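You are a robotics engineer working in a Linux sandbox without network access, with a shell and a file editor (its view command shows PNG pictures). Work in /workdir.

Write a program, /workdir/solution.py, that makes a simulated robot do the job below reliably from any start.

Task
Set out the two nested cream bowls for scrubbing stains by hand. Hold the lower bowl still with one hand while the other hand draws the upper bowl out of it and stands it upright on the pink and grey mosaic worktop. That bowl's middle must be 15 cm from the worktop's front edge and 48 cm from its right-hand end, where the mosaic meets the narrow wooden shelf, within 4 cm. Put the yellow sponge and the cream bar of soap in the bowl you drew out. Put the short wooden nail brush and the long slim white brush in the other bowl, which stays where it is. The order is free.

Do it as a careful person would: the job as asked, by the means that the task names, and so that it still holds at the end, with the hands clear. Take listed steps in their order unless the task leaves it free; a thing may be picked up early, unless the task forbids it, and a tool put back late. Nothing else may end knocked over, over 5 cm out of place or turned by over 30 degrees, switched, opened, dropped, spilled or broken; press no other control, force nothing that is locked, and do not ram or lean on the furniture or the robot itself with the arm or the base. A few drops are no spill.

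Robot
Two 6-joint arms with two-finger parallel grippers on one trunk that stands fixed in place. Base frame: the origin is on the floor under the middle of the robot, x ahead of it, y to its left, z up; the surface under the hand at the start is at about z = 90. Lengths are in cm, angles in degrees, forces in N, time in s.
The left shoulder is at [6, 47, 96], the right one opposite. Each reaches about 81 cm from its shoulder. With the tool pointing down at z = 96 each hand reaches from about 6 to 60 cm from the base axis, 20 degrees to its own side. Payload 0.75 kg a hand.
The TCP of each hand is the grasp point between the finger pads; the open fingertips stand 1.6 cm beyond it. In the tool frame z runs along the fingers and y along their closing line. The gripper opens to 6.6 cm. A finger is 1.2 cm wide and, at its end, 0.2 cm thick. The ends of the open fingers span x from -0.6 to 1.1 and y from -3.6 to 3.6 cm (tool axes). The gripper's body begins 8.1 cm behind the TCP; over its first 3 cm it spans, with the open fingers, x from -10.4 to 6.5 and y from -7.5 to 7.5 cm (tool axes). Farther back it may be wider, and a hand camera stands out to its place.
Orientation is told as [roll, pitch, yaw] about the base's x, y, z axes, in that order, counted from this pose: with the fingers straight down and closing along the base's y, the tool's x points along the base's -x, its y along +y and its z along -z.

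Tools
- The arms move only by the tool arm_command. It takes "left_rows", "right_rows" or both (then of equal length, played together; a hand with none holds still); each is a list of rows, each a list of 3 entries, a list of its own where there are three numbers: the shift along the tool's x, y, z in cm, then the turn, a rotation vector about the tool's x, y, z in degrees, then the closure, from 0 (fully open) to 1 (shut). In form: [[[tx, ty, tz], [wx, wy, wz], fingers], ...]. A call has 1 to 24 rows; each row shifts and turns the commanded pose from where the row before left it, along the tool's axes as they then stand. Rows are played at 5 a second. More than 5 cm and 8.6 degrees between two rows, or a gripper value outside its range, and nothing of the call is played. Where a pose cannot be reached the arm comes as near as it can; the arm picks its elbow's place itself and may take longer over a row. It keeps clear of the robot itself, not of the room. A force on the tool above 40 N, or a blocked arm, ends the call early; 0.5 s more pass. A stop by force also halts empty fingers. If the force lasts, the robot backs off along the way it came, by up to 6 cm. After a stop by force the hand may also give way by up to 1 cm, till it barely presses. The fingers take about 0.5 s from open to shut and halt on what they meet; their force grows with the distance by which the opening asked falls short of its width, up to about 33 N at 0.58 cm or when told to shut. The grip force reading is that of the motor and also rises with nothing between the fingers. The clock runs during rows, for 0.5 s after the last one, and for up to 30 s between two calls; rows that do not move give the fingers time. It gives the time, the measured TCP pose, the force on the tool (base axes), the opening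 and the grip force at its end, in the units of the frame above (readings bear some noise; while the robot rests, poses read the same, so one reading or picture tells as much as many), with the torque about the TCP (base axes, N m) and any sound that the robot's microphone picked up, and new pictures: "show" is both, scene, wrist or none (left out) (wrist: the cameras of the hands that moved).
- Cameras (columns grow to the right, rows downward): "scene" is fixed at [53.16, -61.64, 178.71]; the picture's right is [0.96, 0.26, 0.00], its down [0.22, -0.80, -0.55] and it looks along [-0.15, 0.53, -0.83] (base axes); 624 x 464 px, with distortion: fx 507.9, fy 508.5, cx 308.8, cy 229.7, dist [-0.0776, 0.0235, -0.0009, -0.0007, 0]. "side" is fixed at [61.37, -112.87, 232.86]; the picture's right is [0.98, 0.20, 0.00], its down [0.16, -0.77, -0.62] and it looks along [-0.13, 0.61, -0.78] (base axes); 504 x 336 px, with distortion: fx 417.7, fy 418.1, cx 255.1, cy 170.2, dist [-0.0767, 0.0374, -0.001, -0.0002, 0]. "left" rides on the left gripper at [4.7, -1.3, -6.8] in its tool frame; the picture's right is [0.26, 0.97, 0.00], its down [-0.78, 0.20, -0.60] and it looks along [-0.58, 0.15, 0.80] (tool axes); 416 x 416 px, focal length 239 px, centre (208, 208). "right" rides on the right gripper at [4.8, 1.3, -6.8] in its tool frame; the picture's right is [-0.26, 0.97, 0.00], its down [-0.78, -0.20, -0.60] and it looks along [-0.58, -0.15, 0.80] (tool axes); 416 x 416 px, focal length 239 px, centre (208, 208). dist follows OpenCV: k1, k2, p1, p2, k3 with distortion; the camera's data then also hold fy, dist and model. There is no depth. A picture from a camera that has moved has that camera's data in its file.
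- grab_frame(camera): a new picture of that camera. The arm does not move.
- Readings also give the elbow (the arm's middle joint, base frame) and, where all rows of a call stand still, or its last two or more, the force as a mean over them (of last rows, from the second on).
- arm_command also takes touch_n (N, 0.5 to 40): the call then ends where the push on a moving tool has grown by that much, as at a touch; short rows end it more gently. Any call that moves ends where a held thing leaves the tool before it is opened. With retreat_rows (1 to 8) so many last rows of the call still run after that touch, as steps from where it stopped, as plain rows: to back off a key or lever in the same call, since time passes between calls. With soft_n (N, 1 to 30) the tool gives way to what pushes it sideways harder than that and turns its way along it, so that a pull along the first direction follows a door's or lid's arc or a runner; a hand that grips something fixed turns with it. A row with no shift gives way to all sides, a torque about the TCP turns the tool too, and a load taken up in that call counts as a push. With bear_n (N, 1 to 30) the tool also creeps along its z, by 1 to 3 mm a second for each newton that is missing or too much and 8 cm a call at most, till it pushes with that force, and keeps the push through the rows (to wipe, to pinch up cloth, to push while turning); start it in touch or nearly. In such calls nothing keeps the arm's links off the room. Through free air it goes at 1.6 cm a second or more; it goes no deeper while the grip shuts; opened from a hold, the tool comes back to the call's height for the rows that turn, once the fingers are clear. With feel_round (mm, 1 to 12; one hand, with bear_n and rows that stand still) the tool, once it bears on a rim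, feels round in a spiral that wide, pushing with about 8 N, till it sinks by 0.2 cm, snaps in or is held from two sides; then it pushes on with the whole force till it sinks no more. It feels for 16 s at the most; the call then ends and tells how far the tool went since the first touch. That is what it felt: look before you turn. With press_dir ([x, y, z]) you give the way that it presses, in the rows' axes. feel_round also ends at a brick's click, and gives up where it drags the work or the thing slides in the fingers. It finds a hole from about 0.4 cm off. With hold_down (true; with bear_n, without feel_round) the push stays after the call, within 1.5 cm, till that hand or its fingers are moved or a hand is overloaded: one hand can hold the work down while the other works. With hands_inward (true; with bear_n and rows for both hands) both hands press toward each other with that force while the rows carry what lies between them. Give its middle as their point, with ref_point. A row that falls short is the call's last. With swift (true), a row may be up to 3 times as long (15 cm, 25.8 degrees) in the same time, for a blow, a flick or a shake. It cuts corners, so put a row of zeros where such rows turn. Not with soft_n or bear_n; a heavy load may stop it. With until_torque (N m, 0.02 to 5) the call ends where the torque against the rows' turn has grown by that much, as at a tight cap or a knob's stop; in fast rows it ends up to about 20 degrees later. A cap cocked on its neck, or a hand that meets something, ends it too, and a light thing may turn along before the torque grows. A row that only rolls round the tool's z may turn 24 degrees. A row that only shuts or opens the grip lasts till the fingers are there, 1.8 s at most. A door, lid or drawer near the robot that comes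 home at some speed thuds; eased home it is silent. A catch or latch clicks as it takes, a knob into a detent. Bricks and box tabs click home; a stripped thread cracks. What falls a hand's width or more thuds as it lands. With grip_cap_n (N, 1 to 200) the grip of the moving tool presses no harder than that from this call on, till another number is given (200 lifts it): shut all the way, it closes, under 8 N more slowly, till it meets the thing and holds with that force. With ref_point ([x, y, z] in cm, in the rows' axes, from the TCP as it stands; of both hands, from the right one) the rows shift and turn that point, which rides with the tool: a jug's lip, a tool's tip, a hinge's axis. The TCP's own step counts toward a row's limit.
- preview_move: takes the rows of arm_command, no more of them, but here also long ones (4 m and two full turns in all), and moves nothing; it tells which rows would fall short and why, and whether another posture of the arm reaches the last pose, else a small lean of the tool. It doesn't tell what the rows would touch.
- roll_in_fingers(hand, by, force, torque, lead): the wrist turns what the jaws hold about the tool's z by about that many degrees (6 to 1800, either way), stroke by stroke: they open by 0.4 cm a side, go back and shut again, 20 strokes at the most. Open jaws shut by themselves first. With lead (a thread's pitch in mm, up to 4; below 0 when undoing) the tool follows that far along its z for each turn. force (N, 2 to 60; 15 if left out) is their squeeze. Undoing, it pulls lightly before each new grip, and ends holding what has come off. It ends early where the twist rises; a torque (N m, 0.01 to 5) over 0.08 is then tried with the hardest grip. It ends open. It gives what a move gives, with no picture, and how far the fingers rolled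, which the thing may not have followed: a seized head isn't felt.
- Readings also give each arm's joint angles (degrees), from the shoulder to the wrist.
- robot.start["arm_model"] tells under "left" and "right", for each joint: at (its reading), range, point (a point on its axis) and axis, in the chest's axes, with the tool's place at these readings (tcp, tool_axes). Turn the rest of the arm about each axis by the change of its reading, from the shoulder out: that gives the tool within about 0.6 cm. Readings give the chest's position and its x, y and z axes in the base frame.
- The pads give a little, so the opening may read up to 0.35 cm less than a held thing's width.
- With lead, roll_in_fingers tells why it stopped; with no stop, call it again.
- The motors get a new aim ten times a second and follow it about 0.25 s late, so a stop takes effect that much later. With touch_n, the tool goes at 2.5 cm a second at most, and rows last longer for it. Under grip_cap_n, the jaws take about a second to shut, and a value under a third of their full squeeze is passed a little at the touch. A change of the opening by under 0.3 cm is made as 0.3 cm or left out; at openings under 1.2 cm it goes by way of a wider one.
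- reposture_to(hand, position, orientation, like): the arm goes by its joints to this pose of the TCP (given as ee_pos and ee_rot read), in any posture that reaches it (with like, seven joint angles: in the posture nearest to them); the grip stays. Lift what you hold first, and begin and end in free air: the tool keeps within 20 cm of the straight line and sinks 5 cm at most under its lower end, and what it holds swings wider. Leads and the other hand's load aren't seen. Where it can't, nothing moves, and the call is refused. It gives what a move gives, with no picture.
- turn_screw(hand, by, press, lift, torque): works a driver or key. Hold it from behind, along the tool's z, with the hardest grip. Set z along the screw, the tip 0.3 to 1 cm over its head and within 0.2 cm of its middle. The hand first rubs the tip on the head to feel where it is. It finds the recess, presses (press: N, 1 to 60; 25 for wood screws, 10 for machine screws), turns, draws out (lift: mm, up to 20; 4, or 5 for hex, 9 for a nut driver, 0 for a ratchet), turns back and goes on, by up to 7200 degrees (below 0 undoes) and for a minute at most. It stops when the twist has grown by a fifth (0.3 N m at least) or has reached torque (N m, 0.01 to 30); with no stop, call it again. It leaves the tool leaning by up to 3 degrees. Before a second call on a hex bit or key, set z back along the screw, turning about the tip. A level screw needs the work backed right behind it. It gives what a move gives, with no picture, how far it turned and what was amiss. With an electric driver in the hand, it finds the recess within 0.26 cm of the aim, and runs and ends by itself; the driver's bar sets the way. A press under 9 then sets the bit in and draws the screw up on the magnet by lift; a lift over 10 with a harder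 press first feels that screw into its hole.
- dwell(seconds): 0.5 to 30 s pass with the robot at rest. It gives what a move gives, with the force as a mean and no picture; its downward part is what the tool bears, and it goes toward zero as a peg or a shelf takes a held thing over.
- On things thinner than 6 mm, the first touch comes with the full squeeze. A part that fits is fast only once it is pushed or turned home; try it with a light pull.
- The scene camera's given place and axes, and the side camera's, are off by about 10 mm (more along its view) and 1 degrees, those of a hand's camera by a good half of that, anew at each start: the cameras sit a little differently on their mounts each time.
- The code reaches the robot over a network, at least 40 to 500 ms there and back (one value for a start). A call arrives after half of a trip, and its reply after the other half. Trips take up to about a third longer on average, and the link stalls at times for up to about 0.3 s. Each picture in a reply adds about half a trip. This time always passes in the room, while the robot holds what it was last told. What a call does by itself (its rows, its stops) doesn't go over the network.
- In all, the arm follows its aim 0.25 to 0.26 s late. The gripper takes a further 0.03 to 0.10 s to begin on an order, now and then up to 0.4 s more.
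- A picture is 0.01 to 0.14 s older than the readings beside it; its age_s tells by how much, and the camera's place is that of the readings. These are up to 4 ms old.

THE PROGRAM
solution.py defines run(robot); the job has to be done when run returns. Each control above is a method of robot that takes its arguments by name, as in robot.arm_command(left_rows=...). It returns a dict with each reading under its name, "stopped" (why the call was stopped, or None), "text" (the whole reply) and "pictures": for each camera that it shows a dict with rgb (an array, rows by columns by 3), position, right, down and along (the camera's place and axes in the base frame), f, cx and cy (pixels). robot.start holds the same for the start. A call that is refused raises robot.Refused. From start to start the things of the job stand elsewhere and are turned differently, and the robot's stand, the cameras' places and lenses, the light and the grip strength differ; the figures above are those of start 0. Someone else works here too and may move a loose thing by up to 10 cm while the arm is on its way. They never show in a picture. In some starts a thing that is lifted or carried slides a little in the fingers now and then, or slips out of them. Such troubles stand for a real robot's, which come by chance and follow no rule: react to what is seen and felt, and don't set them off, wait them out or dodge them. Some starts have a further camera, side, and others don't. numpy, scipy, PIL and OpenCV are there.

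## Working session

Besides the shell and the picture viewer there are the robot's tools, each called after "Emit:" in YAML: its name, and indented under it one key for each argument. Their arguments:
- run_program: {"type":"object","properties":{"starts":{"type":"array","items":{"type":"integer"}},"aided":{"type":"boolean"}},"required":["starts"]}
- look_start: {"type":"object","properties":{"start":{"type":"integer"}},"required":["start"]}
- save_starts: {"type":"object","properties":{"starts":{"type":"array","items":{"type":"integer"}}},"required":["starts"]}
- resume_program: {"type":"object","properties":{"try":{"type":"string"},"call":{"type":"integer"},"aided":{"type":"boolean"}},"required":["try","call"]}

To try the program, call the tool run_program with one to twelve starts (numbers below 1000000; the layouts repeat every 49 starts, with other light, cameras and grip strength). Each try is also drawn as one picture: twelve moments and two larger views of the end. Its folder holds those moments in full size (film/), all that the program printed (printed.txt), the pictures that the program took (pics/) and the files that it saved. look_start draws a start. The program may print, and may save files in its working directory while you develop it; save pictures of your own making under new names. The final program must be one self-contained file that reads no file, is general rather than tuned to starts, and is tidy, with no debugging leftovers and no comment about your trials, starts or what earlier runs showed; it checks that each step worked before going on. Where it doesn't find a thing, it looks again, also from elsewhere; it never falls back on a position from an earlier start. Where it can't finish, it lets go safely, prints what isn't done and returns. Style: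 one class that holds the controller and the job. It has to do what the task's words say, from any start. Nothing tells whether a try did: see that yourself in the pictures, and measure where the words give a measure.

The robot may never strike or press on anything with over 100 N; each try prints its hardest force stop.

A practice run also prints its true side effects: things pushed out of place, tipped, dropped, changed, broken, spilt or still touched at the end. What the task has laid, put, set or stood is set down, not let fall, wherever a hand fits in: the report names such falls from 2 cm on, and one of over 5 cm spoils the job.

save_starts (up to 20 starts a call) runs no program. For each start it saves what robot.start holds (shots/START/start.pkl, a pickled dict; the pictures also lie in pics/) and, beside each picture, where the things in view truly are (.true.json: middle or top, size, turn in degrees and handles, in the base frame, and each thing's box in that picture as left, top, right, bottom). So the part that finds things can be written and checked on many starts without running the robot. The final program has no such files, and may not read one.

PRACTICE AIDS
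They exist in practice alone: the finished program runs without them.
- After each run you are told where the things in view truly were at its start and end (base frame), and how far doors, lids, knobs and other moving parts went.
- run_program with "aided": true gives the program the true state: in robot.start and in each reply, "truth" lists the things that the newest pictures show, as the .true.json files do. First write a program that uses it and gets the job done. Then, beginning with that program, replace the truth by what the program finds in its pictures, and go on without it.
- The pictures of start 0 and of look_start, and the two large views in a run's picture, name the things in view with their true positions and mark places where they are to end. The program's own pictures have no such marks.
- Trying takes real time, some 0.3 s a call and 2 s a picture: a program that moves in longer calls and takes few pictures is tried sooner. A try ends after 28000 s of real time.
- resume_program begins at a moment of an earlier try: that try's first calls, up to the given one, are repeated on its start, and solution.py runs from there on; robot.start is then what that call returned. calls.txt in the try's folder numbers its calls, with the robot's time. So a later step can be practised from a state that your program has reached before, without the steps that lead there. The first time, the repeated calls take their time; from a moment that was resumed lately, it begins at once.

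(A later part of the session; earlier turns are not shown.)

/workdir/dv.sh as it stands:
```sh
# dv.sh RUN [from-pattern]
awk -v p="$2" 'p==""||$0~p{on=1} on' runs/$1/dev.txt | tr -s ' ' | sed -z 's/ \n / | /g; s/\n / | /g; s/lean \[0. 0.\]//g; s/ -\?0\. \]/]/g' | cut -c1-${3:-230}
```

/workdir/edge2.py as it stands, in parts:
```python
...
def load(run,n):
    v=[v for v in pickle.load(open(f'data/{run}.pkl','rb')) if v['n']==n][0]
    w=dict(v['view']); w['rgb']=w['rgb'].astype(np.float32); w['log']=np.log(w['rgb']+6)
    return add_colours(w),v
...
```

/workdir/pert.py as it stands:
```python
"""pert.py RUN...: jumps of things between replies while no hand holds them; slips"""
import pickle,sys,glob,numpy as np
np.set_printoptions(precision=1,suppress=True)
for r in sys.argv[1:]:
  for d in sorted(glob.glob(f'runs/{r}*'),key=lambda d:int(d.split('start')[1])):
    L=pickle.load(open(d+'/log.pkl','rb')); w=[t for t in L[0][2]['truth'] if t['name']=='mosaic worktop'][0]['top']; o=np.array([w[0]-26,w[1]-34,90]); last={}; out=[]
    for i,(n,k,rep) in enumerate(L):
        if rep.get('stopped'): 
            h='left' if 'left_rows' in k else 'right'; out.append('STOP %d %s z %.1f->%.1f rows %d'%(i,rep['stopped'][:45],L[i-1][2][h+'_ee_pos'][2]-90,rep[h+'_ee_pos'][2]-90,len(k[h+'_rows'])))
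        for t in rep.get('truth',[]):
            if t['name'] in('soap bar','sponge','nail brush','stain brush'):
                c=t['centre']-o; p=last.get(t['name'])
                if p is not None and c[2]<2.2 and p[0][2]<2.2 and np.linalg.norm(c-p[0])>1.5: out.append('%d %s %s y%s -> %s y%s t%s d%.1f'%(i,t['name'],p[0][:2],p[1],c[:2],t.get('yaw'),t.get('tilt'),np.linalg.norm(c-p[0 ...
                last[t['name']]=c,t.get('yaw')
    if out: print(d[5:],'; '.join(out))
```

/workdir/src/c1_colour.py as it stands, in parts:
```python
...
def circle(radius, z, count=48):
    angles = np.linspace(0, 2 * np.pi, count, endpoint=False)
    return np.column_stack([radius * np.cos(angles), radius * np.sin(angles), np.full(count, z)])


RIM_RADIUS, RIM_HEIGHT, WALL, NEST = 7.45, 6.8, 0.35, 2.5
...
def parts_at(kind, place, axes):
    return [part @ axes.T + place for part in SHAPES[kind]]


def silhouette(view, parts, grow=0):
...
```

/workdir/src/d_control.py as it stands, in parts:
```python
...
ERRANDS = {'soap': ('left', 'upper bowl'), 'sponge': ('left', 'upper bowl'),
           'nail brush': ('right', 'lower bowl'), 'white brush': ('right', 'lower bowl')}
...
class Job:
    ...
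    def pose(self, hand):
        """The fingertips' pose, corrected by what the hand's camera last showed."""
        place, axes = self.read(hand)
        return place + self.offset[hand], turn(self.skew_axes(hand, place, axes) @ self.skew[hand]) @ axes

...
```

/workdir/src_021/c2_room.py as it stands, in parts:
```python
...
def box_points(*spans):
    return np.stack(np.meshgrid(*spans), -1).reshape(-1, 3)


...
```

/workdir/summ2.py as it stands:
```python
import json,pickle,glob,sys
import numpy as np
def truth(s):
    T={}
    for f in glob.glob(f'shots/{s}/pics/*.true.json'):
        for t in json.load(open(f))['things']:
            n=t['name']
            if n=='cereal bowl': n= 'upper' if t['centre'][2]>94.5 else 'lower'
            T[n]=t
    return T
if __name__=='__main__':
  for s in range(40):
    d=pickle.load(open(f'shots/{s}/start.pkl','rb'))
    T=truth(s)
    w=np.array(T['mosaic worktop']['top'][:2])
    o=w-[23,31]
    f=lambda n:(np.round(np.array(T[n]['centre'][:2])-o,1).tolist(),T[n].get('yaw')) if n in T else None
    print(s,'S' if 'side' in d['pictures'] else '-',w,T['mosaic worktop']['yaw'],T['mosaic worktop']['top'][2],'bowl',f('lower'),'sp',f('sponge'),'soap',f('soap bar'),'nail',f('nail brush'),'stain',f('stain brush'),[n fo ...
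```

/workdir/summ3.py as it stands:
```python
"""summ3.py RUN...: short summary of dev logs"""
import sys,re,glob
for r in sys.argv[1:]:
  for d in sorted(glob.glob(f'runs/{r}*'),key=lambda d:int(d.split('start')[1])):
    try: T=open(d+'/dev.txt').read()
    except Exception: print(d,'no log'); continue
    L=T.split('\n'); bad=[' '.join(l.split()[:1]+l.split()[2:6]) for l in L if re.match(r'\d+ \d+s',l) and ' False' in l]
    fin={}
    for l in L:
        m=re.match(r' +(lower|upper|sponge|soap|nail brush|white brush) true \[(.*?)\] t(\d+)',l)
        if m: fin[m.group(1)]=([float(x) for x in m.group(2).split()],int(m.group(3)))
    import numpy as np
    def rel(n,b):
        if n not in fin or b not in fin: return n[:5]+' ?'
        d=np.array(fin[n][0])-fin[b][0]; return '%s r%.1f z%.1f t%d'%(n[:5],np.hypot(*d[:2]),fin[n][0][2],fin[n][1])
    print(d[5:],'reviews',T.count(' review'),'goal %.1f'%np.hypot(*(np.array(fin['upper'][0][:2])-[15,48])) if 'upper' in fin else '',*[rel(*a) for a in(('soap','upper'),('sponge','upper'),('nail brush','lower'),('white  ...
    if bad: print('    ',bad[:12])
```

Emit:
run_program:
  starts: [35,37,39,1,3,5,6,7,19,17]
  aided: true

```text
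start 35: the program ran to its end; ended at 301 s after 224 calls; force stops 0; side effects: none; picture: runs/024_start35/film.png
truly, at the start (base frame, cm): cereal bowl middle [39.2, -1.0, 93.4], turned -90.0 degrees; cereal bowl middle [39.2, -1.0, 95.9], turned -108.0 degrees; mosaic worktop top [49.0, 4.0, 90.0], turned -90.0 degrees; nail brush middle [53.1, -16.4, 91.7], turned 96.0 degrees; stain brush middle [44.7, -26.7, 91.3], turned 90.0 degrees; sponge middle [51.0, 16.5, 91.4]; soap bar middle [36.3, 34.2, 91.0], turned 158.0 degrees; soap box lid middle [65.5, -41.2, 90.4], turned -90.0 degrees
truly, at the end (base frame, cm): cereal bowl middle [39.3, -0.6, 93.4], turned -90.0 degrees; cereal bowl middle [36.7, 18.5, 93.4], turned -105.0 degrees; mosaic worktop top [49.0, 4.0, 90.0], turned -90.0 degrees; nail brush middle [39.1, -0.9, 93.5], turned 35.0 degrees; stain brush middle [41.2, 0.9, 96.4], turned 70.0 degrees; sponge middle [36.6, 19.1, 95.2]; soap bar middle [36.7, 18.4, 92.8], turned -165.0 degrees
truly, parts that move: tap lever turns from 0 (shut) to 90 (open) degrees: 0 at the start, 0 to 0 on the way, 0 at the end; worktop light switch turns from 0 (shut) to 12 (open) degrees: 0 at the start, 0 to 0 on the way, 0 at the end

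start 37: the program ran to its end; ended at 335 s after 231 calls; force stops 0; side effects: none; picture: runs/024_start37/film.png
truly, at the start (base frame, cm): cereal bowl middle [41.6, -1.0, 93.4], turned -90.0 degrees; cereal bowl middle [41.6, -1.0, 95.9], turned -108.0 degrees; mosaic worktop top [54.0, 4.0, 90.0], turned -90.0 degrees; nail brush middle [55.8, -9.2, 91.7], turned -82.0 degrees; stain brush middle [43.0, -20.3, 91.3], turned 155.0 degrees; sponge middle [56.0, 16.5, 91.4]; soap bar middle [44.0, 34.8, 91.0], turned 40.0 degrees; detergent drawer middle [40.0, 18.2, 77.9], slid to 0.0 (shut 0.0, open 15.0)
truly, at the end (base frame, cm): cereal bowl middle [41.6, -1.0, 93.4], turned -91.0 degrees; cereal bowl middle [41.4, 18.9, 93.4], turned -103.0 degrees; mosaic worktop top [54.0, 4.0, 90.0], turned -90.0 degrees; nail brush middle [41.5, -1.9, 93.5], turned -135.0 degrees; stain brush middle [43.5, 2.9, 95.7], turned 120.0 degrees; sponge middle [41.5, 19.1, 95.3]; soap bar middle [41.4, 18.8, 92.8], turned 106.0 degrees; detergent drawer middle [40.0, 18.2, 77.9], slid to 0.0 (shut 0.0, open 15.0)
truly, parts that move: detergent drawer slides from 0 (shut) to 150 (open) mm: 0 at the start, 0 to 0 on the way, 0 at the end; tap lever turns from 0 (shut) to 90 (open) degrees: 0 at the start, 0 to 0 on the way, 0 at the end; tap spout turns from 0 (shut) to 40 (open) degrees: 0 at the start, 0 to 0 on the way, 0 at the end

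start 39: the program ran to its end; ended at 353 s after 205 calls; force stops 0; side effects: none; picture: runs/024_start39/film.png
truly, at the start (base frame, cm): cereal bowl middle [46.0, -1.0, 93.4], turned -90.0 degrees; cereal bowl middle [46.0, -1.0, 95.9], turned -108.0 degrees; mosaic worktop top [54.0, 4.0, 90.0], turned -90.0 degrees; nail brush middle [57.3, -24.5, 91.7], turned -68.0 degrees; stain brush middle [38.3, -22.8, 91.3], turned 28.0 degrees; sponge middle [56.0, 16.5, 91.4]; soap bar middle [43.7, 33.3, 91.0], turned -27.0 degrees
truly, at the end (base frame, cm): cereal bowl middle [46.1, -0.9, 93.4], turned -90.0 degrees; cereal bowl middle [41.7, 17.8, 93.4], turned -106.0 degrees; mosaic worktop top [54.0, 4.0, 90.0], turned -90.0 degrees; nail brush middle [46.7, -0.6, 93.5], turned -135.0 degrees; stain brush middle [46.3, 2.9, 96.1], turned 135.0 degrees; sponge middle [41.8, 18.1, 95.3]; soap bar middle [41.8, 17.8, 92.8], turned -74.0 degrees
truly, parts that move: tap lever turns from 0 (shut) to 90 (open) degrees: 0 at the start, 0 to 0 on the way, 0 at the end; tap spout turns from 0 (shut) to 40 (open) degrees: 0 at the start, 0 to 0 on the way, 0 at the end; worktop light switch turns from 0 (shut) to 12 (open) degrees: 0 at the start, 0 to 0 on the way, 0 at the end; ceiling light switch turns from 0 (shut) to 12 (open) degrees: 0 at the start, 0 to 0 on the way, 0 at the end

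start 1: the program ran to its end; ended at 331 s after 207 calls; force stops 0; side effects: none; picture: runs/024_start1/film.png
truly, at the start (base frame, cm): cereal bowl middle [38.4, -11.0, 93.4], turned -90.0 degrees; cereal bowl middle [38.4, -11.0, 95.9], turned -108.0 degrees; mosaic worktop top [49.0, -6.0, 90.0], turned -90.0 degrees; nail brush middle [43.4, -24.0, 91.7], turned -90.0 degrees; stain brush middle [37.7, -34.1, 91.3], turned 78.0 degrees; sponge middle [51.0, 6.5, 91.4]; soap bar middle [43.0, 22.0, 91.0], turned 101.0 degrees; tap spout middle [70.5, 49.1, 114.8], turned to 0.0 degrees (shut 0.0, open 40.0)
truly, at the end (base frame, cm): cereal bowl middle [38.4, -10.9, 93.4], turned -90.0 degrees; cereal bowl middle [36.4, 8.1, 93.4], turned -113.0 degrees; mosaic worktop top [49.0, -6.0, 90.0], turned -90.0 degrees; nail brush middle [38.3, -11.4, 93.6], turned -180.0 degrees; stain brush middle [40.9, -10.4, 96.1], turned 58.0 degrees; sponge middle [35.3, 8.0, 95.2]; soap bar middle [36.4, 8.1, 92.8], turned 29.0 degrees
truly, parts that move: tap spout turns from 0 (shut) to 40 (open) degrees: 0 at the start, 0 to 0 on the way, 0 at the end; tap lever turns from 0 (shut) to 90 (open) degrees: 0 at the start, 0 to 0 on the way, 0 at the end

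start 3: the program ran to its end; ended at 322 s after 225 calls; force stops 0; side effects: none; picture: runs/024_start3/film.png
truly, at the start (base frame, cm): cereal bowl middle [43.6, -1.0, 93.4], turned -90.0 degrees; cereal bowl middle [43.6, -1.0, 95.9], turned -108.0 degrees; mosaic worktop top [54.0, 4.0, 90.0], turned -90.0 degrees; nail brush middle [46.3, -14.1, 91.7], turned 1.0 degrees; stain brush middle [43.4, -23.1, 91.3], turned 78.0 degrees; sponge middle [56.0, 16.5, 91.4]; soap bar middle [42.1, 32.7, 91.0], turned 122.0 degrees
truly, at the end (base frame, cm): cereal bowl middle [43.8, -0.5, 93.4], turned -93.0 degrees; cereal bowl middle [41.3, 18.2, 93.4], turned -111.0 degrees; mosaic worktop top [54.0, 4.0, 90.0], turned -90.0 degrees; nail brush middle [44.2, -1.1, 93.6], turned 42.0 degrees; stain brush middle [45.6, 1.5, 96.0], turned 83.0 degrees; sponge middle [40.7, 17.1, 95.2]; soap bar middle [41.4, 18.4, 92.8], turned 30.0 degrees
truly, parts that move: tap lever turns from 0 (shut) to 90 (open) degrees: 0 at the start, 0 to 0 on the way, 0 at the end; tap spout turns from 0 (shut) to 40 (open) degrees: 0 at the start, 0 to 0 on the way, 0 at the end

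start 5: the program ran to its end; ended at 351 s after 210 calls; force stops 0; side effects: none; picture: runs/024_start5/film.png
truly, at the start (base frame, cm): cereal bowl middle [41.8, -1.0, 93.4], turned -90.0 degrees; cereal bowl middle [41.8, -1.0, 95.9], turned -108.0 degrees; mosaic worktop top [54.0, 4.0, 90.0], turned -90.0 degrees; nail brush middle [58.2, -7.8, 91.7], turned -72.0 degrees; stain brush middle [48.1, -24.3, 91.2], turned 28.0 degrees; sponge middle [56.0, 16.5, 91.4]; soap bar middle [45.5, 33.6, 91.0], turned -55.0 degrees
truly, at the end (base frame, cm): cereal bowl middle [41.8, -0.4, 93.4], turned -92.0 degrees; cereal bowl middle [41.1, 18.7, 93.4], turned -109.0 degrees; mosaic worktop top [54.0, 4.0, 90.0], turned -90.0 degrees; nail brush middle [40.7, -0.1, 93.7], turned -120.0 degrees; stain brush middle [44.1, 1.7, 96.0], turned 156.0 degrees; sponge middle [41.1, 18.6, 95.2]; soap bar middle [41.2, 18.6, 92.8], turned -149.0 degrees
truly, parts that move: tap lever turns from 0 (shut) to 90 (open) degrees: 0 at the start, 0 to 0 on the way, 0 at the end; tap spout turns from 0 (shut) to 40 (open) degrees: 0 at the start, 0 to 0 on the way, 0 at the end

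start 6: the program ran to its end; ended at 393 s after 302 calls; force stops 0; side effects: none; picture: runs/024_start6/film.png
truly, at the start (base frame, cm): cereal bowl middle [46.0, -6.0, 93.4], turned -90.0 degrees; cereal bowl middle [46.0, -6.0, 95.9], turned -108.0 degrees; mosaic worktop top [54.0, -1.0, 90.0], turned -90.0 degrees; nail brush middle [59.1, -27.2, 91.7], turned 77.0 degrees; stain brush middle [36.9, -24.7, 91.3], turned -147.0 degrees; sponge middle [56.0, 11.5, 91.4]; soap bar middle [55.0, 27.0, 91.0], turned 97.0 degrees
truly, at the end (base frame, cm): cereal bowl middle [46.4, -4.5, 93.4], turned -91.0 degrees; cereal bowl middle [42.2, 13.7, 93.4], turned -102.0 degrees; mosaic worktop top [54.0, -1.0, 90.0], turned -90.0 degrees; nail brush middle [46.5, -4.9, 93.5], turned 60.0 degrees; stain brush middle [47.3, -2.1, 96.2], turned 116.0 degrees; sponge middle [42.4, 13.7, 95.3]; soap bar middle [42.2, 13.6, 92.8], turned 89.0 degrees
truly, parts that move: tap lever turns from 0 (shut) to 90 (open) degrees: 0 at the start, 0 to 0 on the way, 0 at the end; tap spout turns from 0 (shut) to 40 (open) degrees: 0 at the start, 0 to 0 on the way, 0 at the end; worktop light switch turns from 0 (shut) to 12 (open) degrees: 0 at the start, 0 to 0 on the way, 0 at the end

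start 7: the program ran to its end; ended at 356 s after 241 calls; force stops 0; side effects: none; picture: runs/024_start7/film.png
truly, at the start (base frame, cm): cereal bowl middle [41.7, -6.0, 93.4], turned -90.0 degrees; cereal bowl middle [41.7, -6.0, 95.9], turned -108.0 degrees; mosaic worktop top [54.0, -1.0, 90.0], turned -90.0 degrees; nail brush middle [45.2, -28.5, 91.7], turned -178.0 degrees; stain brush middle [31.2, -24.8, 91.3], turned -179.0 degrees; sponge middle [56.0, 11.5, 91.4]; soap bar middle [37.9, 27.8, 91.0], turned 21.0 degrees
truly, at the end (base frame, cm): cereal bowl middle [41.7, -5.3, 93.4], turned -90.0 degrees; cereal bowl middle [41.9, 13.3, 93.4], turned -107.0 degrees; mosaic worktop top [54.0, -1.0, 90.0], turned -90.0 degrees; nail brush middle [42.2, -5.7, 93.6], turned -136.0 degrees; stain brush middle [43.3, -3.5, 96.1], turned 86.0 degrees; sponge middle [42.2, 12.7, 95.2]; soap bar middle [41.9, 13.4, 92.8], turned 30.0 degrees
truly, parts that move: tap spout turns from 0 (shut) to 40 (open) degrees: 0 at the start, 0 to 0 on the way, 0 at the end; tap lever turns from 0 (shut) to 90 (open) degrees: 0 at the start, 0 to 0 on the way, 0 at the end

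start 19: the program ran to its end; ended at 309 s after 217 calls; force stops 0; side effects: none; picture: runs/024_start19/film.png
truly, at the start (base frame, cm): cereal bowl middle [38.2, -1.0, 93.4], turned -90.0 degrees; cereal bowl middle [38.2, -1.0, 95.9], turned -108.0 degrees; mosaic worktop top [49.0, 4.0, 90.0], turned -90.0 degrees; nail brush middle [42.1, -15.2, 91.7], turned 8.0 degrees; stain brush middle [30.1, -24.1, 91.2], turned 9.0 degrees; sponge middle [51.0, 16.5, 91.4]; soap bar middle [34.3, 34.5, 91.0], turned -63.0 degrees; soap box lid middle [65.5, -41.2, 90.4], turned -90.0 degrees
truly, at the end (base frame, cm): cereal bowl middle [38.2, -0.6, 93.4], turned -91.0 degrees; cereal bowl middle [36.8, 18.9, 93.4], turned -106.0 degrees; mosaic worktop top [49.0, 4.0, 90.0], turned -90.0 degrees; nail brush middle [38.3, -1.1, 93.6], turned 45.0 degrees; stain brush middle [39.9, 1.4, 96.1], turned 70.0 degrees; sponge middle [36.3, 19.0, 95.3]; soap bar middle [36.8, 19.0, 92.8], turned -89.0 degrees
truly, parts that move: tap lever turns from 0 (shut) to 90 (open) degrees: 0 at the start, 0 to 0 on the way, 0 at the end; tap spout turns from 0 (shut) to 40 (open) degrees: 0 at the start, 0 to 0 on the way, 0 at the end

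start 17: the program ran to its end; ended at 415 s after 239 calls; force stops 0; side effects: none; picture: runs/024_start17/film.png
truly, at the start (base frame, cm): cereal bowl middle [41.0, -6.0, 93.4], turned -90.0 degrees; cereal bowl middle [41.0, -6.0, 95.9], turned -108.0 degrees; mosaic worktop top [49.0, -1.0, 90.0], turned -90.0 degrees; nail brush middle [56.4, -24.4, 91.7], turned 40.0 degrees; stain brush middle [29.6, -27.9, 91.3], turned 92.0 degrees; sponge middle [51.0, 11.5, 91.4]; soap bar middle [37.6, 30.2, 91.0], turned 155.0 degrees; soap box lid middle [65.5, -46.2, 90.4], turned -90.0 degrees
truly, at the end (base frame, cm): cereal bowl middle [41.2, -5.5, 93.4], turned -90.0 degrees; cereal bowl middle [36.6, 13.4, 93.4], turned -106.0 degrees; mosaic worktop top [49.0, -1.0, 90.0], turned -90.0 degrees; nail brush middle [41.5, -6.0, 93.6], turned 44.0 degrees; stain brush middle [43.2, -3.4, 96.0], turned 81.0 degrees; sponge middle [36.3, 13.0, 95.3]; soap bar middle [36.7, 13.4, 92.8], turned 30.0 degrees
truly, parts that move: tap lever turns from 0 (shut) to 90 (open) degrees: 0 at the start, 0 to 0 on the way, 0 at the end; tap spout turns from 0 (shut) to 40 (open) degrees: 0 at the start, 0 to 0 on the way, 0 at the end
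```

```bash
cd /workdir && python summ3.py 024 | sed "s/'[0-9]* shut_on [a-z ]*\(False\)\?',\? \?//g" | grep -v '\[\]'; python pert.py 024; python - <<'EOF'
import pickle,glob,cv2,numpy as np,os
os.chdir('/workdir')
ims={}
for d in sorted(glob.glob('runs/024*')):
    for name,bowl,v,*_ in pickle.load(open(d+'/after.pkl','rb')): 
        im=cv2.resize(v['rgb'][...,::-1],(200,200),interpolation=cv2.INTER_AREA); cv2.putText(im,d[-7:],(3,195),0,.4,(0,255,255)); ims.setdefault(name,[]).append(im)
rows=[np.hstack((l+[l[0]*0]*10)[:10]) for l in ims.values()]
cv2.imwrite('v/c.png',np.vstack(rows))
EOF
```

```text
024_start1 | reviews | 6 | goal 1.6 | soap r0.0 z2.8 t1 | spong r1.1 z5.2 t0 | nail  r0.5 z3.6 t9 | white r2.5 z6.1 t21 | 0 stops | 
024_start3 | reviews | 6 | goal 1.7 | soap r0.2 z2.8 t3 | spong r1.3 z5.2 t0 | nail  r0.7 z3.6 t11 | white r2.7 z6.0 t42 | 0 stops | 
024_start5 | reviews | 6 | goal 2.0 | soap r0.1 z2.8 t2 | spong r0.1 z5.2 t0 | nail  r1.1 z3.7 t22 | white r3.1 z6.0 t31 | 0 stops | 
024_start6 | reviews | 7 | goal 1.1 | soap r0.1 z2.8 t1 | spong r0.2 z5.3 t0 | nail  r0.4 z3.5 t7 | white r2.6 z6.2 t18 | 0 stops | 
     ['62 pinch_lower_bowl False l [17.4', ]
024_start7 | reviews | 7 | goal 1.1 | soap r0.1 z2.8 t2 | spong r0.7 z5.2 t0 | nail  r0.6 z3.6 t10 | white r2.4 z6.1 t35 | 1 stops | 
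     ['40 look left False', '117 look left False', '126 look left False', '130 look left False', '130 watch_bowl upper bowl False', '165 take right nail brush', ]
024_start17 | reviews | 8 | goal 1.5 | soap r0.1 z2.8 t1 | spong r0.5 z5.3 t0 | nail  r0.6 z3.6 t10 | white r2.9 z6.0 t39 | 1 stops | 
     ['81 take left soap False', '194 watch white brush False', '194 take right white brush', ]
024_start19 | reviews | 6 | goal 1.5 | soap r0.1 z2.8 t1 | spong r0.5 z5.3 t0 | nail  r0.5 z3.6 t6 | white r2.6 z6.1 t62 | 0 stops | 
024_start35 | reviews | 7 | goal 1.4 | soap r0.1 z2.8 t1 | spong r0.6 z5.2 t0 | nail  r0.4 z3.5 t6 | white r2.4 z6.4 t46 | 0 stops | 
     ['76 look left False', '78 watch soap False', '78 take left soap False', ]
024_start37 | reviews | 7 | goal 1.8 | soap r0.1 z2.8 t1 | spong r0.2 z5.3 t0 | nail  r0.9 z3.5 t15 | white r4.3 z5.7 t30 | 1 stops | 
     ['153 take right nail brush', ]
024_start39 | reviews | 6 | goal 1.3 | soap r0.1 z2.8 t1 | spong r0.3 z5.3 t0 | nail  r0.7 z3.5 t10 | white r3.8 z6.1 t21 | 0 stops | 
024_start7 STOP 164 stopped in row 6 (right hand): the held thing z 2.4->8.9 rows 10
024_start17 STOP 80 stopped in row 8 (left hand): the held thing  z 1.7->10.2 rows 8; 80 soap bar [14.6 65.2] y155.0 -> [12.7 66.1] y158.0 t0 d2.1
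024_start35 74 soap bar [13.3 64.2] y158.0 -> [ 9.3 63.2] y163.0 t0 d4.1; 75 soap bar [ 9.3 63.2] y163.0 -> [ 6.4 62.5] y164.0 t0 d3.0
024_start37 STOP 152 stopped in row 6 (right hand): the held thing z 2.7->6.9 rows 11
```

View /workdir/v/c.png

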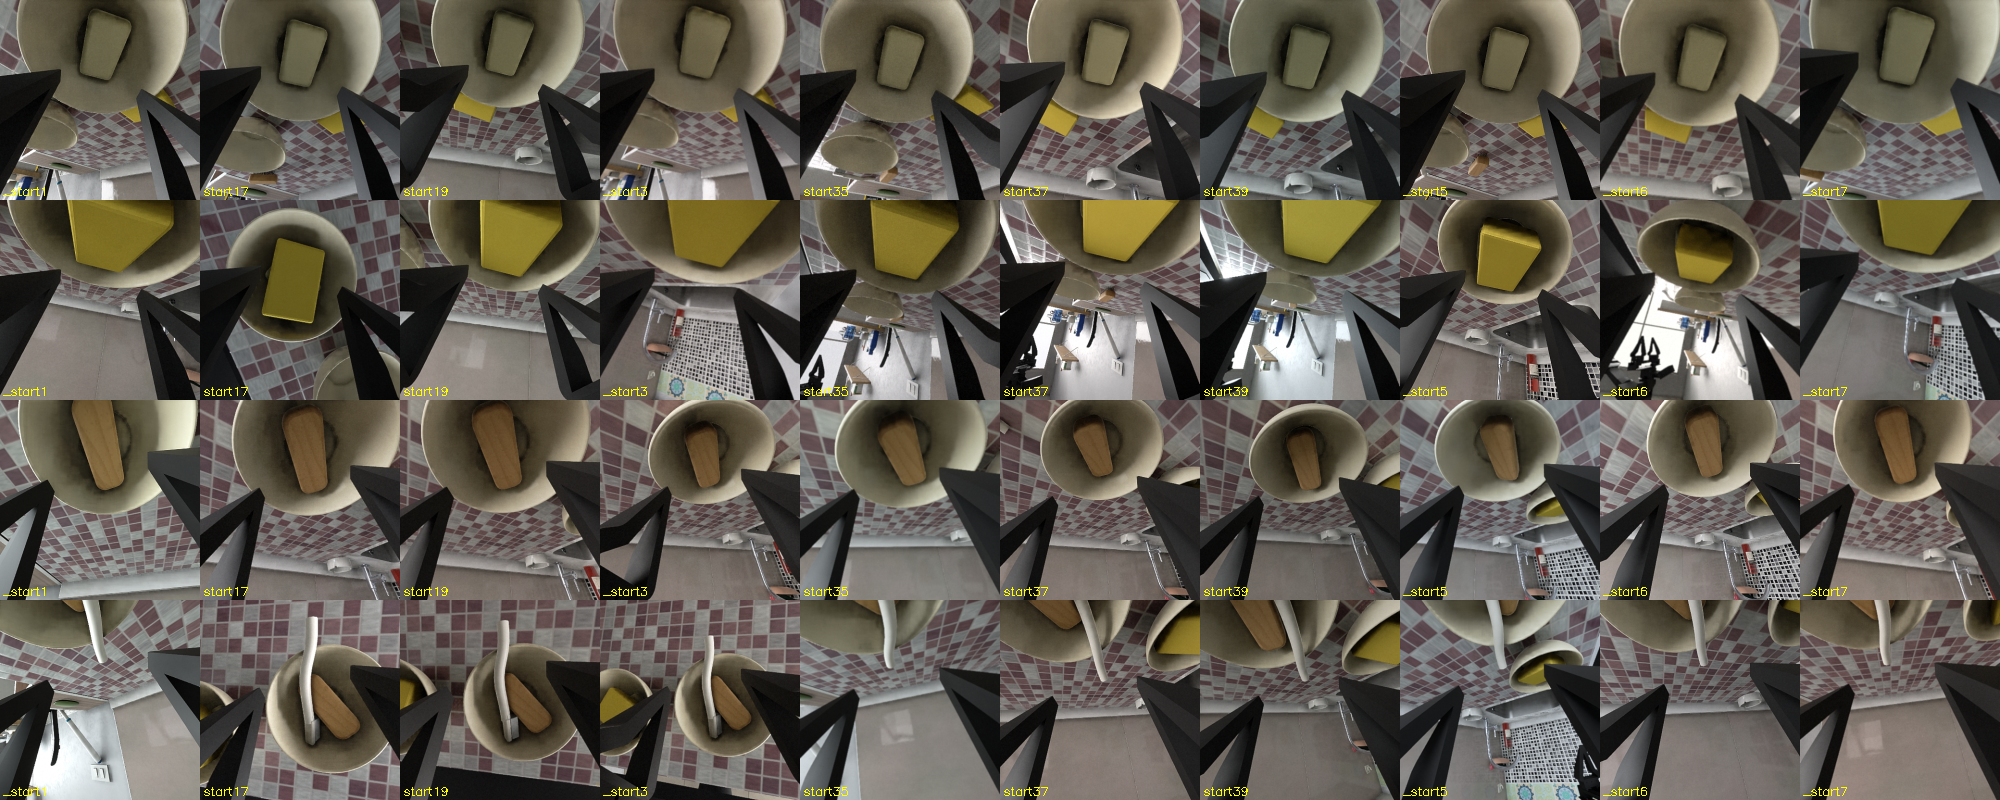

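```bash
cd /workdir && cat > arr3.py <<'EOF'
from offl import *
import glob
np.set_printoptions(precision=2)
SIGNS={'soap':(0,0,1),'sponge':(1,0,0),'nail brush':(0,2,0),'white brush':(-2,0,0)}
def contrast(view,name,pose,bowl):
    signal=view['colour']@np.float32(SIGNS[name]); opening=silhouette(view,[circle(RIM_RADIUS-.6,RIM_HEIGHT)+bowl])
    best=0,None
    for shift in box_points(*[np.arange(-1.5,1.6,.5)]*2,[0]):
        parts=parts_at(name,pose[0]+shift,pose[1]); own=silhouette(view,parts); band=silhouette(view,parts,8)&~own&opening; own&=opening
        if min(own.sum(),band.sum())>150:
            c=np.median(signal[own])-np.median(signal[band])
            if c>best[0]: best=c,shift
    return best[0]
D={}
for d in sorted(glob.glob('runs/024*')):
    A=pickle.load(open(d+'/after.pkl','rb'))
    for name,bowl,v,things,holder,T in A: v['colour']=v['colour'].astype(np.float32)
    for name,bowl,v,things,holder,T in A:
        p=things[name]; rel=p[0]-things[bowl][0]
        row=[contrast(v,name,p,things[bowl][0])]
        for n2,b2,v2,th2,*_ in A:
            if n2!=name: row.append(contrast(v2,name,(th2[b2][0]+rel,p[1]),th2[b2][0]))
        D.setdefault(name,[]).append(row)
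for n in D: print(n,[x for x in ERRANDS if x!=n]); print(np.array(D[n]).T)
EOF
time python arr3.py
```

```text
soap ['sponge', 'nail brush', 'white brush']
[[1.05 1.07 1.   0.89 1.03 0.98 0.94 0.91 0.9  1.01]
 [0.04 0.03 0.09 0.05 0.14 0.05 0.04 1.11 0.23 0.02]
 [0.4  0.28 0.3  0.23 0.3  0.47 0.45 0.23 0.35 0.22]
 [0.46 0.48 0.44 0.49 0.45 0.31 0.42 0.68 0.33 0.28]]
sponge ['soap', 'nail brush', 'white brush']
[[0.71 0.73 0.64 0.74 0.67 0.63 0.59 0.66 0.73 0.71]
 [0.04 0.07 0.1  0.06 0.08 0.1  0.08 0.08 0.08 0.07]
 [0.24 0.22 0.17 0.2  0.1  0.12 0.15 0.18 0.13 0.2 ]
 [0.28 0.11 0.13 0.19 0.08 0.27 0.22 0.16 0.19 0.2 ]]
nail brush ['soap', 'sponge', 'white brush']
[[0.28 0.26 0.26 0.24 0.3  0.27 0.27 0.34 0.29 0.26]
 [0.   0.01 0.01 0.02 0.   0.02 0.01 0.01 0.01 0.01]
 [0.03 0.02 0.01 0.01 0.02 0.02 0.07 0.03 0.13 0.02]
 [0.29 0.27 0.27 0.26 0.23 0.34 0.39 0.3  0.32 0.28]]
white brush ['soap', 'sponge', 'nail brush']
[[0.53 0.52 0.6  0.56 0.33 0.48 0.67 0.33 0.38 0.41]
 [0.01 0.02 0.01 0.01 0.01 0.   0.   0.01 0.01 0.01]
 [0.01 0.05 0.01 0.   0.38 1.23 1.02 0.43 1.08 0.  ]
 [0.03 0.01 0.04 0.03 0.01 0.04 0.04 0.01 0.03 0.06]]
real	0m5.941s
user	0m5.899s
sys	0m0.087s
```

```bash
cd /workdir && sh dv.sh 024_start6 '^1[0-9] ' 330 | sed 's/| [sf] [a-z]* \(n[0-9] \)\?[-0-9.]* *//g; s/l \[[^]]*\] lag \[[^]]*\] w 6.[56][0-9]//' | grep -v review| head -17 | cut -c1-250; python rp2.py 024_start6 24-63 | cut -c1-150
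```

```text
15 23s watch_bowl lower bowl True  r [17.44 17.4 12.31] lag [-0.31 -0.21 -0.12] w 1.39 | lower true [18. 29. 3.4] t0 err [-0.02 0.06] 
18 26s watch_bowl lower bowl True  r [18.1 20.03 7.69] lag [ 0.06 -0.11 0.27] w 1.39 | lower true [18. 29. 3.4] t0 err [ 0.02 0.09] 
25 32s watch_bowl lower bowl True  r [17.9 21.32 6.99] lag [-0.06 0.13 0.19] w 1.39 | lower true [18. 29.2 3.4] t0 err [ 0.06 0.1] 
31 38s hold_lower_bowl True  r [18.07 21.66 6.52] lag [-0.08 0.22 0.71] w 1.46 | lower true [18. 29.2 3.4] t0 err [ 0.06 0.1]  | upper true [18. 29.6 5.9] t0 err [ 0.1 0.14] 
36 46s watch_bowl upper bowl True l [16.34 37.14 10.52] lag [-0.09 -0.15 0.64] w 2.60 r [18.11 21.63 6.51] lag [-0.04 0.19 0.7 ] w 1.47 | upper true [18. 29.6 5.9] t0 err [-0.01 -0.08] 
39 50s grip_upper_bowl True l [17.41 36.37 7.7 ] lag [-0.25 -0.18 0.6 ] w 0.42 r [18.13 21.65 6.51] lag [-0.03 0.2 0.7 ] w 1.46 | lower true [18. 29.3 3.4] t0 err [ 0.06 -0.]  | upper true [18. 29.7 5.9] t0 err [-0.01 -0.18] 
40 52s tip_upper_bowl l [17.41 36.69 7.72] lag [-0.25 -0.06 -0.71] w 0.45 r [18. 21.66 6.26] lag [-0.15 0.21 0.45] w 1.40 | lower true [18. 29.6 3.4] t0 err [ 0.06 -0.3]  | upper true [17.8 30. 6. ] t0 err [ 0.19 -0.48 -0.1 ] 
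62 75s pinch_lower_bowl False l [17.4 36.51 8.09] lag [-0.01 0.13 0.39] w 0.40 r [18.06 20.65 13.67] lag [-0.07 -0.] w 1.39 | lower true [17.9 29.9 3.5] t1 err [ 0.16 -0.6 -0.1 ]  | upper true [18. 29.9 6. ] t2 err [-0.01 -0.38 -0.1 ] 
63 77s let_go left l [17.41 36.5 8.06] lag [-0. 0.13 0.36] w 2.60
65 80s let_go right r [18.08 20.63 14.06] lag [-0.05 -0.02 0.38] w 1.69 
81 103s watch_bowl lower bowl True  r [11.98 20.22 12.23] lag [-0.06 -0.01 -0.1 ] w 1.36 | lower true [17.9 29.9 3.4] t0 err [ 0.04 -0.01] 
83 105s watch_bowl lower bowl True  r [13.41 21.84 7.82] lag [ 0.04 -0.1 0.03] w 1.36 | lower true [17.9 29.9 3.4] t0 err [ 0.14 -0.01] 
92 113s watch_bowl lower bowl True  r [14.18 22.99 6.99] lag [ 0.05 -0.19 -0.04] w 1.36 | lower true [18. 30.2 3.4] t0 err [ 0.09 -0.03] 
102 123s hold_lower_bowl True  r [14.25 23.44 6.55] lag [0.22 0.18 1.08] w 1.44 | lower true [18. 30.2 3.4] t0 err [ 0.09 -0.03]  | upper true [18.1 30.4 5.9] t0 err [ 0.22 0.13] 
106 127s watch_bowl upper bowl True l [17.7 37.93 10.58] lag [-0.33 0.02 0.38] w 2.60 r [14.25 23.44 6.56] lag [0.22 0.18 1.09] w 1.44 | upper true [18.1 30.5 5.9] t0 err [-0.05 -0.09] 
111 133s grip_upper_bowl True l [18.69 37.24 7.72] lag [-0.25 -0.21 0.54] w 0.34 r [14.27 23.35 6.29] lag [0.24 0.09 0.82] w 1.40 | lower true [18.1 30.3 3.4] t0 err [-0.01 -0.13]  | upper true [18.3 30.5 5.9] t0 err [-0.25 -0.09] 
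112 135s tip_upper_bowl l [18.56 37.37 7.99] lag [-0.48 -0.27 -0.65] w 0.30 r [14.27 23.36 6.29] lag [0.24 0.09 0.82] w 1.43 | lower true [18.1 30.3 3.4] t0 err [-0.01 -0.13]  | upper true [18.2 30.5 6.9] t8 err [-0.15 -0.09 -1. ] 
24 r r 7.27 true 7.37 z 7.49 lag out -0.13 z 0.19 w 1.39 | lower [18. 29.2 3.4] t0 upper rel out -0.40 z 5.90 t0 F [17. 8.3 -0.4]
26 r r 7.49 true 7.39 z 7.39 lag out 0.08 z 0.28 w 1.39 | lower [18. 29.2 3.4] t0 upper rel out -0.40 z 5.90 t0 F [-8.5 -4.2 0.9]
27 r r 7.34 true 7.25 z 7.14 lag out 0.14 z 0.13 w 1.39 | lower [18. 29.2 3.4] t0 upper rel out -0.40 z 5.90 t0 F [-15.1 -7.4 -2.5]
28 r r 7.30 true 7.21 z 7.20 lag out 0.17 z 0.03 w 1.39 | lower [18. 29.2 3.4] t0 upper rel out -0.40 z 5.90 t0 F [ 4.6 2.7 -0.4]
29 r r 7.23 true 7.13 z 7.06 lag out 0.12 z 0.08 w 1.39 | lower [18. 29.2 3.4] t0 upper rel out -0.40 z 5.90 t0 F [9.8 4.2 2.8]
30 r r 7.11 true 7.01 z 7.05 lag out -0.06 z 0.33 w 1.39 | lower [18. 29.2 3.4] t0 upper rel out -0.40 z 5.90 t0 F [2.7 0.7 4.7]
31 r r 7.10 true 7.00 z 7.01 lag out -0.22 z 0.71 w 1.46 | lower [18. 29.2 3.4] t0 upper rel out -0.40 z 5.90 t0 F [ 8.4 2. 12.1]
32 l r 7.11 true 7.01 z 7.01 lag out -0.20 z 0.70 w 1.47 | lower [18. 29.2 3.4] t0 upper rel out -0.40 z 5.90 t0 F [6.5 0.5 9. ]
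34 l r 7.12 true 7.02 z 7.01 lag out -0.19 z 0.70 w 1.47 | lower [18. 29.2 3.4] t0 upper rel out -0.40 z 5.90 t0 F [3.9 1. 9.1]
35 l r 7.12 true 7.02 z 7.01 lag out -0.19 z 0.70 w 1.47 | lower [18. 29.2 3.4] t0 upper rel out -0.40 z 5.90 t0 F [3.8 0.5 9.4]
37 l r 7.13 true 7.03 z 7.00 lag out -0.18 z 0.69 w 1.47 | lower [18. 29.2 3.4] t0 upper rel out -0.40 z 5.90 t0 F [4.2 0.6 7.6]
38 l r 7.13 true 7.03 z 7.00 lag out -0.18 z 0.69 w 1.47 | lower [18. 29.2 3.4] t0 upper rel out -0.40 z 5.90 t0 F [4.3 0.1 8.3]
39 l r 7.11 true 7.12 z 7.01 lag out -0.20 z 0.70 w 1.46 | lower [18. 29.3 3.4] t0 upper rel out -0.40 z 5.90 t0 F [3.2 1.4 7.6]
40 l r 7.12 true 7.43 z 6.73 lag out -0.21 z 0.45 w 1.40 | lower [18. 29.6 3.4] t0 upper rel out -0.40 z 6.00 t0 F [2. 1.8 6.3]
41 r r 7.28 true 7.59 z 7.14 lag out -0.05 z 0.29 w 1.39 | lower [18. 29.6 3.4] t0 upper rel out -0.40 z 6.00 t1 F [-14.5 -5. -3.7]
42 r r 7.21 true 7.51 z 7.21 lag out 0.04 z 0.21 w 1.39 | lower [18. 29.6 3.4] t0 upper rel out -0.40 z 6.00 t1 F [ 2.1 0.7 -0.4]
43 r r 6.79 true 7.09 z 7.24 lag out 0.33 z 0.20 w 1.39 | lower [17.9 29.6 3.4] t0 upper rel out -0.50 z 6.00 t1 F [-13.8 -8.7 -1.4]
44 r r 6.64 true 7.15 z 7.29 lag out 0.47 z 0.25 w 1.38 | lower [17.9 29.8 3.4] t0 upper rel out -0.40 z 6.00 t1 F [-12. -10. -0.5]
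45 r r 6.28 true 6.68 z 7.43 lag out 0.24 z 0.42 w 1.39 | lower [17.9 29.7 3.4] t0 upper rel out -0.50 z 6.10 t1 F [8.2 2. 3.8]
46 r r 6.30 true 6.71 z 7.14 lag out 0.05 z 0.31 w 1.40 | lower [17.9 29.7 3.4] t0 upper rel out -0.50 z 6.00 t0 F [16. 7.1 1.4]
47 r r 6.28 true 6.78 z 7.00 lag out -0.16 z 0.74 w 1.43 | lower [17.9 29.8 3.4] t0 upper rel out -0.40 z 5.90 t1 F [2.9 0.8 9.1]
48 r r 6.27 true 6.78 z 6.99 lag out -0.37 z 1.15 w 1.47 | lower [17.9 29.8 3.4] t0 upper rel out -0.40 z 5.90 t1 F [-7.5 -1.1 7.2]
49 r r 6.27 true 6.77 z 6.98 lag out -0.56 z 1.54 w 1.50 | lower [17.9 29.8 3.4] t0 upper rel out -0.40 z 5.90 t1 F [-12.2 -3.7 8. ]
50 r r 6.27 true 6.78 z 6.98 lag out -0.75 z 1.92 w 1.53 | lower [17.9 29.8 3.4] t0 upper rel out -0.40 z 5.90 t1 F [-13.8 -5.1 10.4]
51 r r 6.28 true 6.78 z 6.98 lag out -0.75 z 1.61 w 1.51 | lower [17.9 29.8 3.4] t0 upper rel out -0.40 z 6.00 t1 F [-15.9 -2.9 6.9]
52 r r 6.44 true 6.94 z 7.02 lag out -0.61 z 1.36 w 1.46 | lower [17.9 29.8 3.4] t0 upper rel out -0.40 z 6.00 t1 F [-8.2 -0.4 0.9]
53 r r 6.44 true 6.94 z 7.02 lag out -0.47 z 1.11 w 1.46 | lower [17.9 29.8 3.4] t0 upper rel out -0.50 z 6.00 t1 F [14.4 9.4 4.2]
54 r r 6.53 true 7.03 z 7.04 lag out -0.25 z 0.88 w 1.42 | lower [17.9 29.8 3.4] t0 upper rel out -0.50 z 6.00 t1 F [-2.5 1.4 -3.1]
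55 r r 6.59 true 7.09 z 7.12 lag out 0.02 z 0.75 w 1.40 | lower [17.9 29.8 3.4] t0 upper rel out -0.50 z 6.00 t1 F [-4.2 -1.1 -6.5]
56 r r 6.39 true 6.89 z 7.27 lag out 0.21 z 0.77 w 1.40 | lower [17.9 29.8 3.4] t0 upper rel out -0.50 z 6.10 t0 F [-9.8 -5.7 -4. ]
57 r r 6.19 true 6.69 z 7.38 lag out 0.19 z 0.91 w 1.39 | lower [17.9 29.8 3.4] t0 upper rel out -0.50 z 6.10 t0 F [ 3. -0.3 4. ]
58 r r 6.06 true 6.66 z 6.96 lag out 0.06 z 1.30 w 1.43 | lower [17.9 29.9 3.4] t0 upper rel out -0.50 z 6.00 t2 F [ 1.5 -2.9 14. ]
59 r r 6.04 true 6.65 z 6.94 lag out -0.07 z 1.65 w 1.48 | lower [18. 29.9 3.4] t0 upper rel out -0.50 z 6.00 t2 F [ 7.8 -0.9 17. ]
60 r r 6.05 true 6.65 z 6.94 lag out -0.18 z 1.99 w 1.53 | lower [18. 29.9 3.4] t0 upper rel out -0.50 z 6.00 t2 F [ 2.2 -3.9 15. ]
61 r r 8.12 true 8.72 z 14.03 lag out -0.02 z -0.11 w 1.39 | lower [18. 29.9 3.4] t0 upper rel out -0.40 z 6.20 t0 F [-0.6 1.5 -7.8]
62 l r 8.14 true 8.74 z 14.14 lag out 0.00 z -0.00 w 1.39 | lower [17.9 29.9 3.5] t1 upper rel out 0.00 z 6.00 t2 F [ 1.4 2.8 -7.6]
63 l r 8.12 true 8.73 z 14.27 lag out -0.01 z 0.13 w 1.39 | lower [17.9 29.9 3.4] t0 upper rel out -0.10 z 5.90 t0 F [ 3.4 2. -5.4]
```

```bash
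cd /workdir && ls && wc -l src/*.py && cat mk.sh && cat ed.py
```

```text
arr1.py
arr2.py
arr3.py
base_exp.py
bundle.py
crops.py
data
det1.py
dl.py
dv.sh
ed.py
edge1.py
edge2.py
ev1.py
ev2.py
ev3.py
feat1.py
fing.pkl
fing.py
fing2.py
fing3.py
fing4.py
fing5.py
fing6.py
fl1.py
fr4.py
fr5.py
fric.py
fric2.py
fric3.py
geo.py
grid.py
kin.pkl
kin1.py
kin2.py
lattice.py
lp.py
map.pkl
mk.sh
mkmap.py
mkrec.py
mkshots.py
mnt1.py
mont.py
mv1.py
occ1.py
offl.py
pert.py
pics
plan1.py
plan2.py
prof.py
reg1.py
reg2.py
reg3.py
reg4.py
replay.py
rp.py
rp2.py
runs
shape1.py
shots
show1.py
solution.py
sp1.py
sp2.py
sp3.py
src
src_021
start0
stat1.py
summ.py
summ2.py
summ3.py
t1.py
t2.py
t3.py
tr1.py
v
wb1.py
wb2.py
wb3.py
   293 src/a_mosaic.py
    68 src/b_fingers.py
   291 src/c1_colour.py
    93 src/c2_room.py
   146 src/d2_see.py
   338 src/d_control.py
   133 src/e_plan.py
   200 src/f_draw.py
   142 src/g_job.py
     9 src/x_after.py
    71 src/x_dev.py
    23 src/x_drop.py
    29 src/x_exp1.py
    42 src/x_exp2.py
    52 src/x_exp3.py
    26 src/x_exp4.py
    53 src/x_exp5.py
    34 src/x_exp6.py
    22 src/x_exp7.py
    15 src/x_exp8.py
  2080 total
cd /workdir/src; cat a_mosaic.py b_fingers.py c1_colour.py c2_room.py d_control.py d2_see.py e_plan.py f_draw.py $(ls g_job.py 2>/dev/null) "$@" > ../solution.py
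def sub(f,a,b,n=1):
    s=open('/workdir/src/'+f).read(); assert s.count(a)==n,(f,a,s.count(a)); open('/workdir/src/'+f,'w').write(s.replace(a,b))
def method(f,name,new):
    """Replace a method or function by name."""
    import re
    s=open('/workdir/src/'+f).read(); m=re.search(r'^( *)def %s\(.*?(?=^\1(?:def |# ---|@|class |[A-Z])|\Z)'%name,s,re.S|re.M); assert m,name
    tail=m.group(0)[len(m.group(0).rstrip('\n')):]
    open('/workdir/src/'+f,'w').write(s[:m.start()]+(new.strip('\n')+tail if new.strip() else '')+s[m.end():])
```

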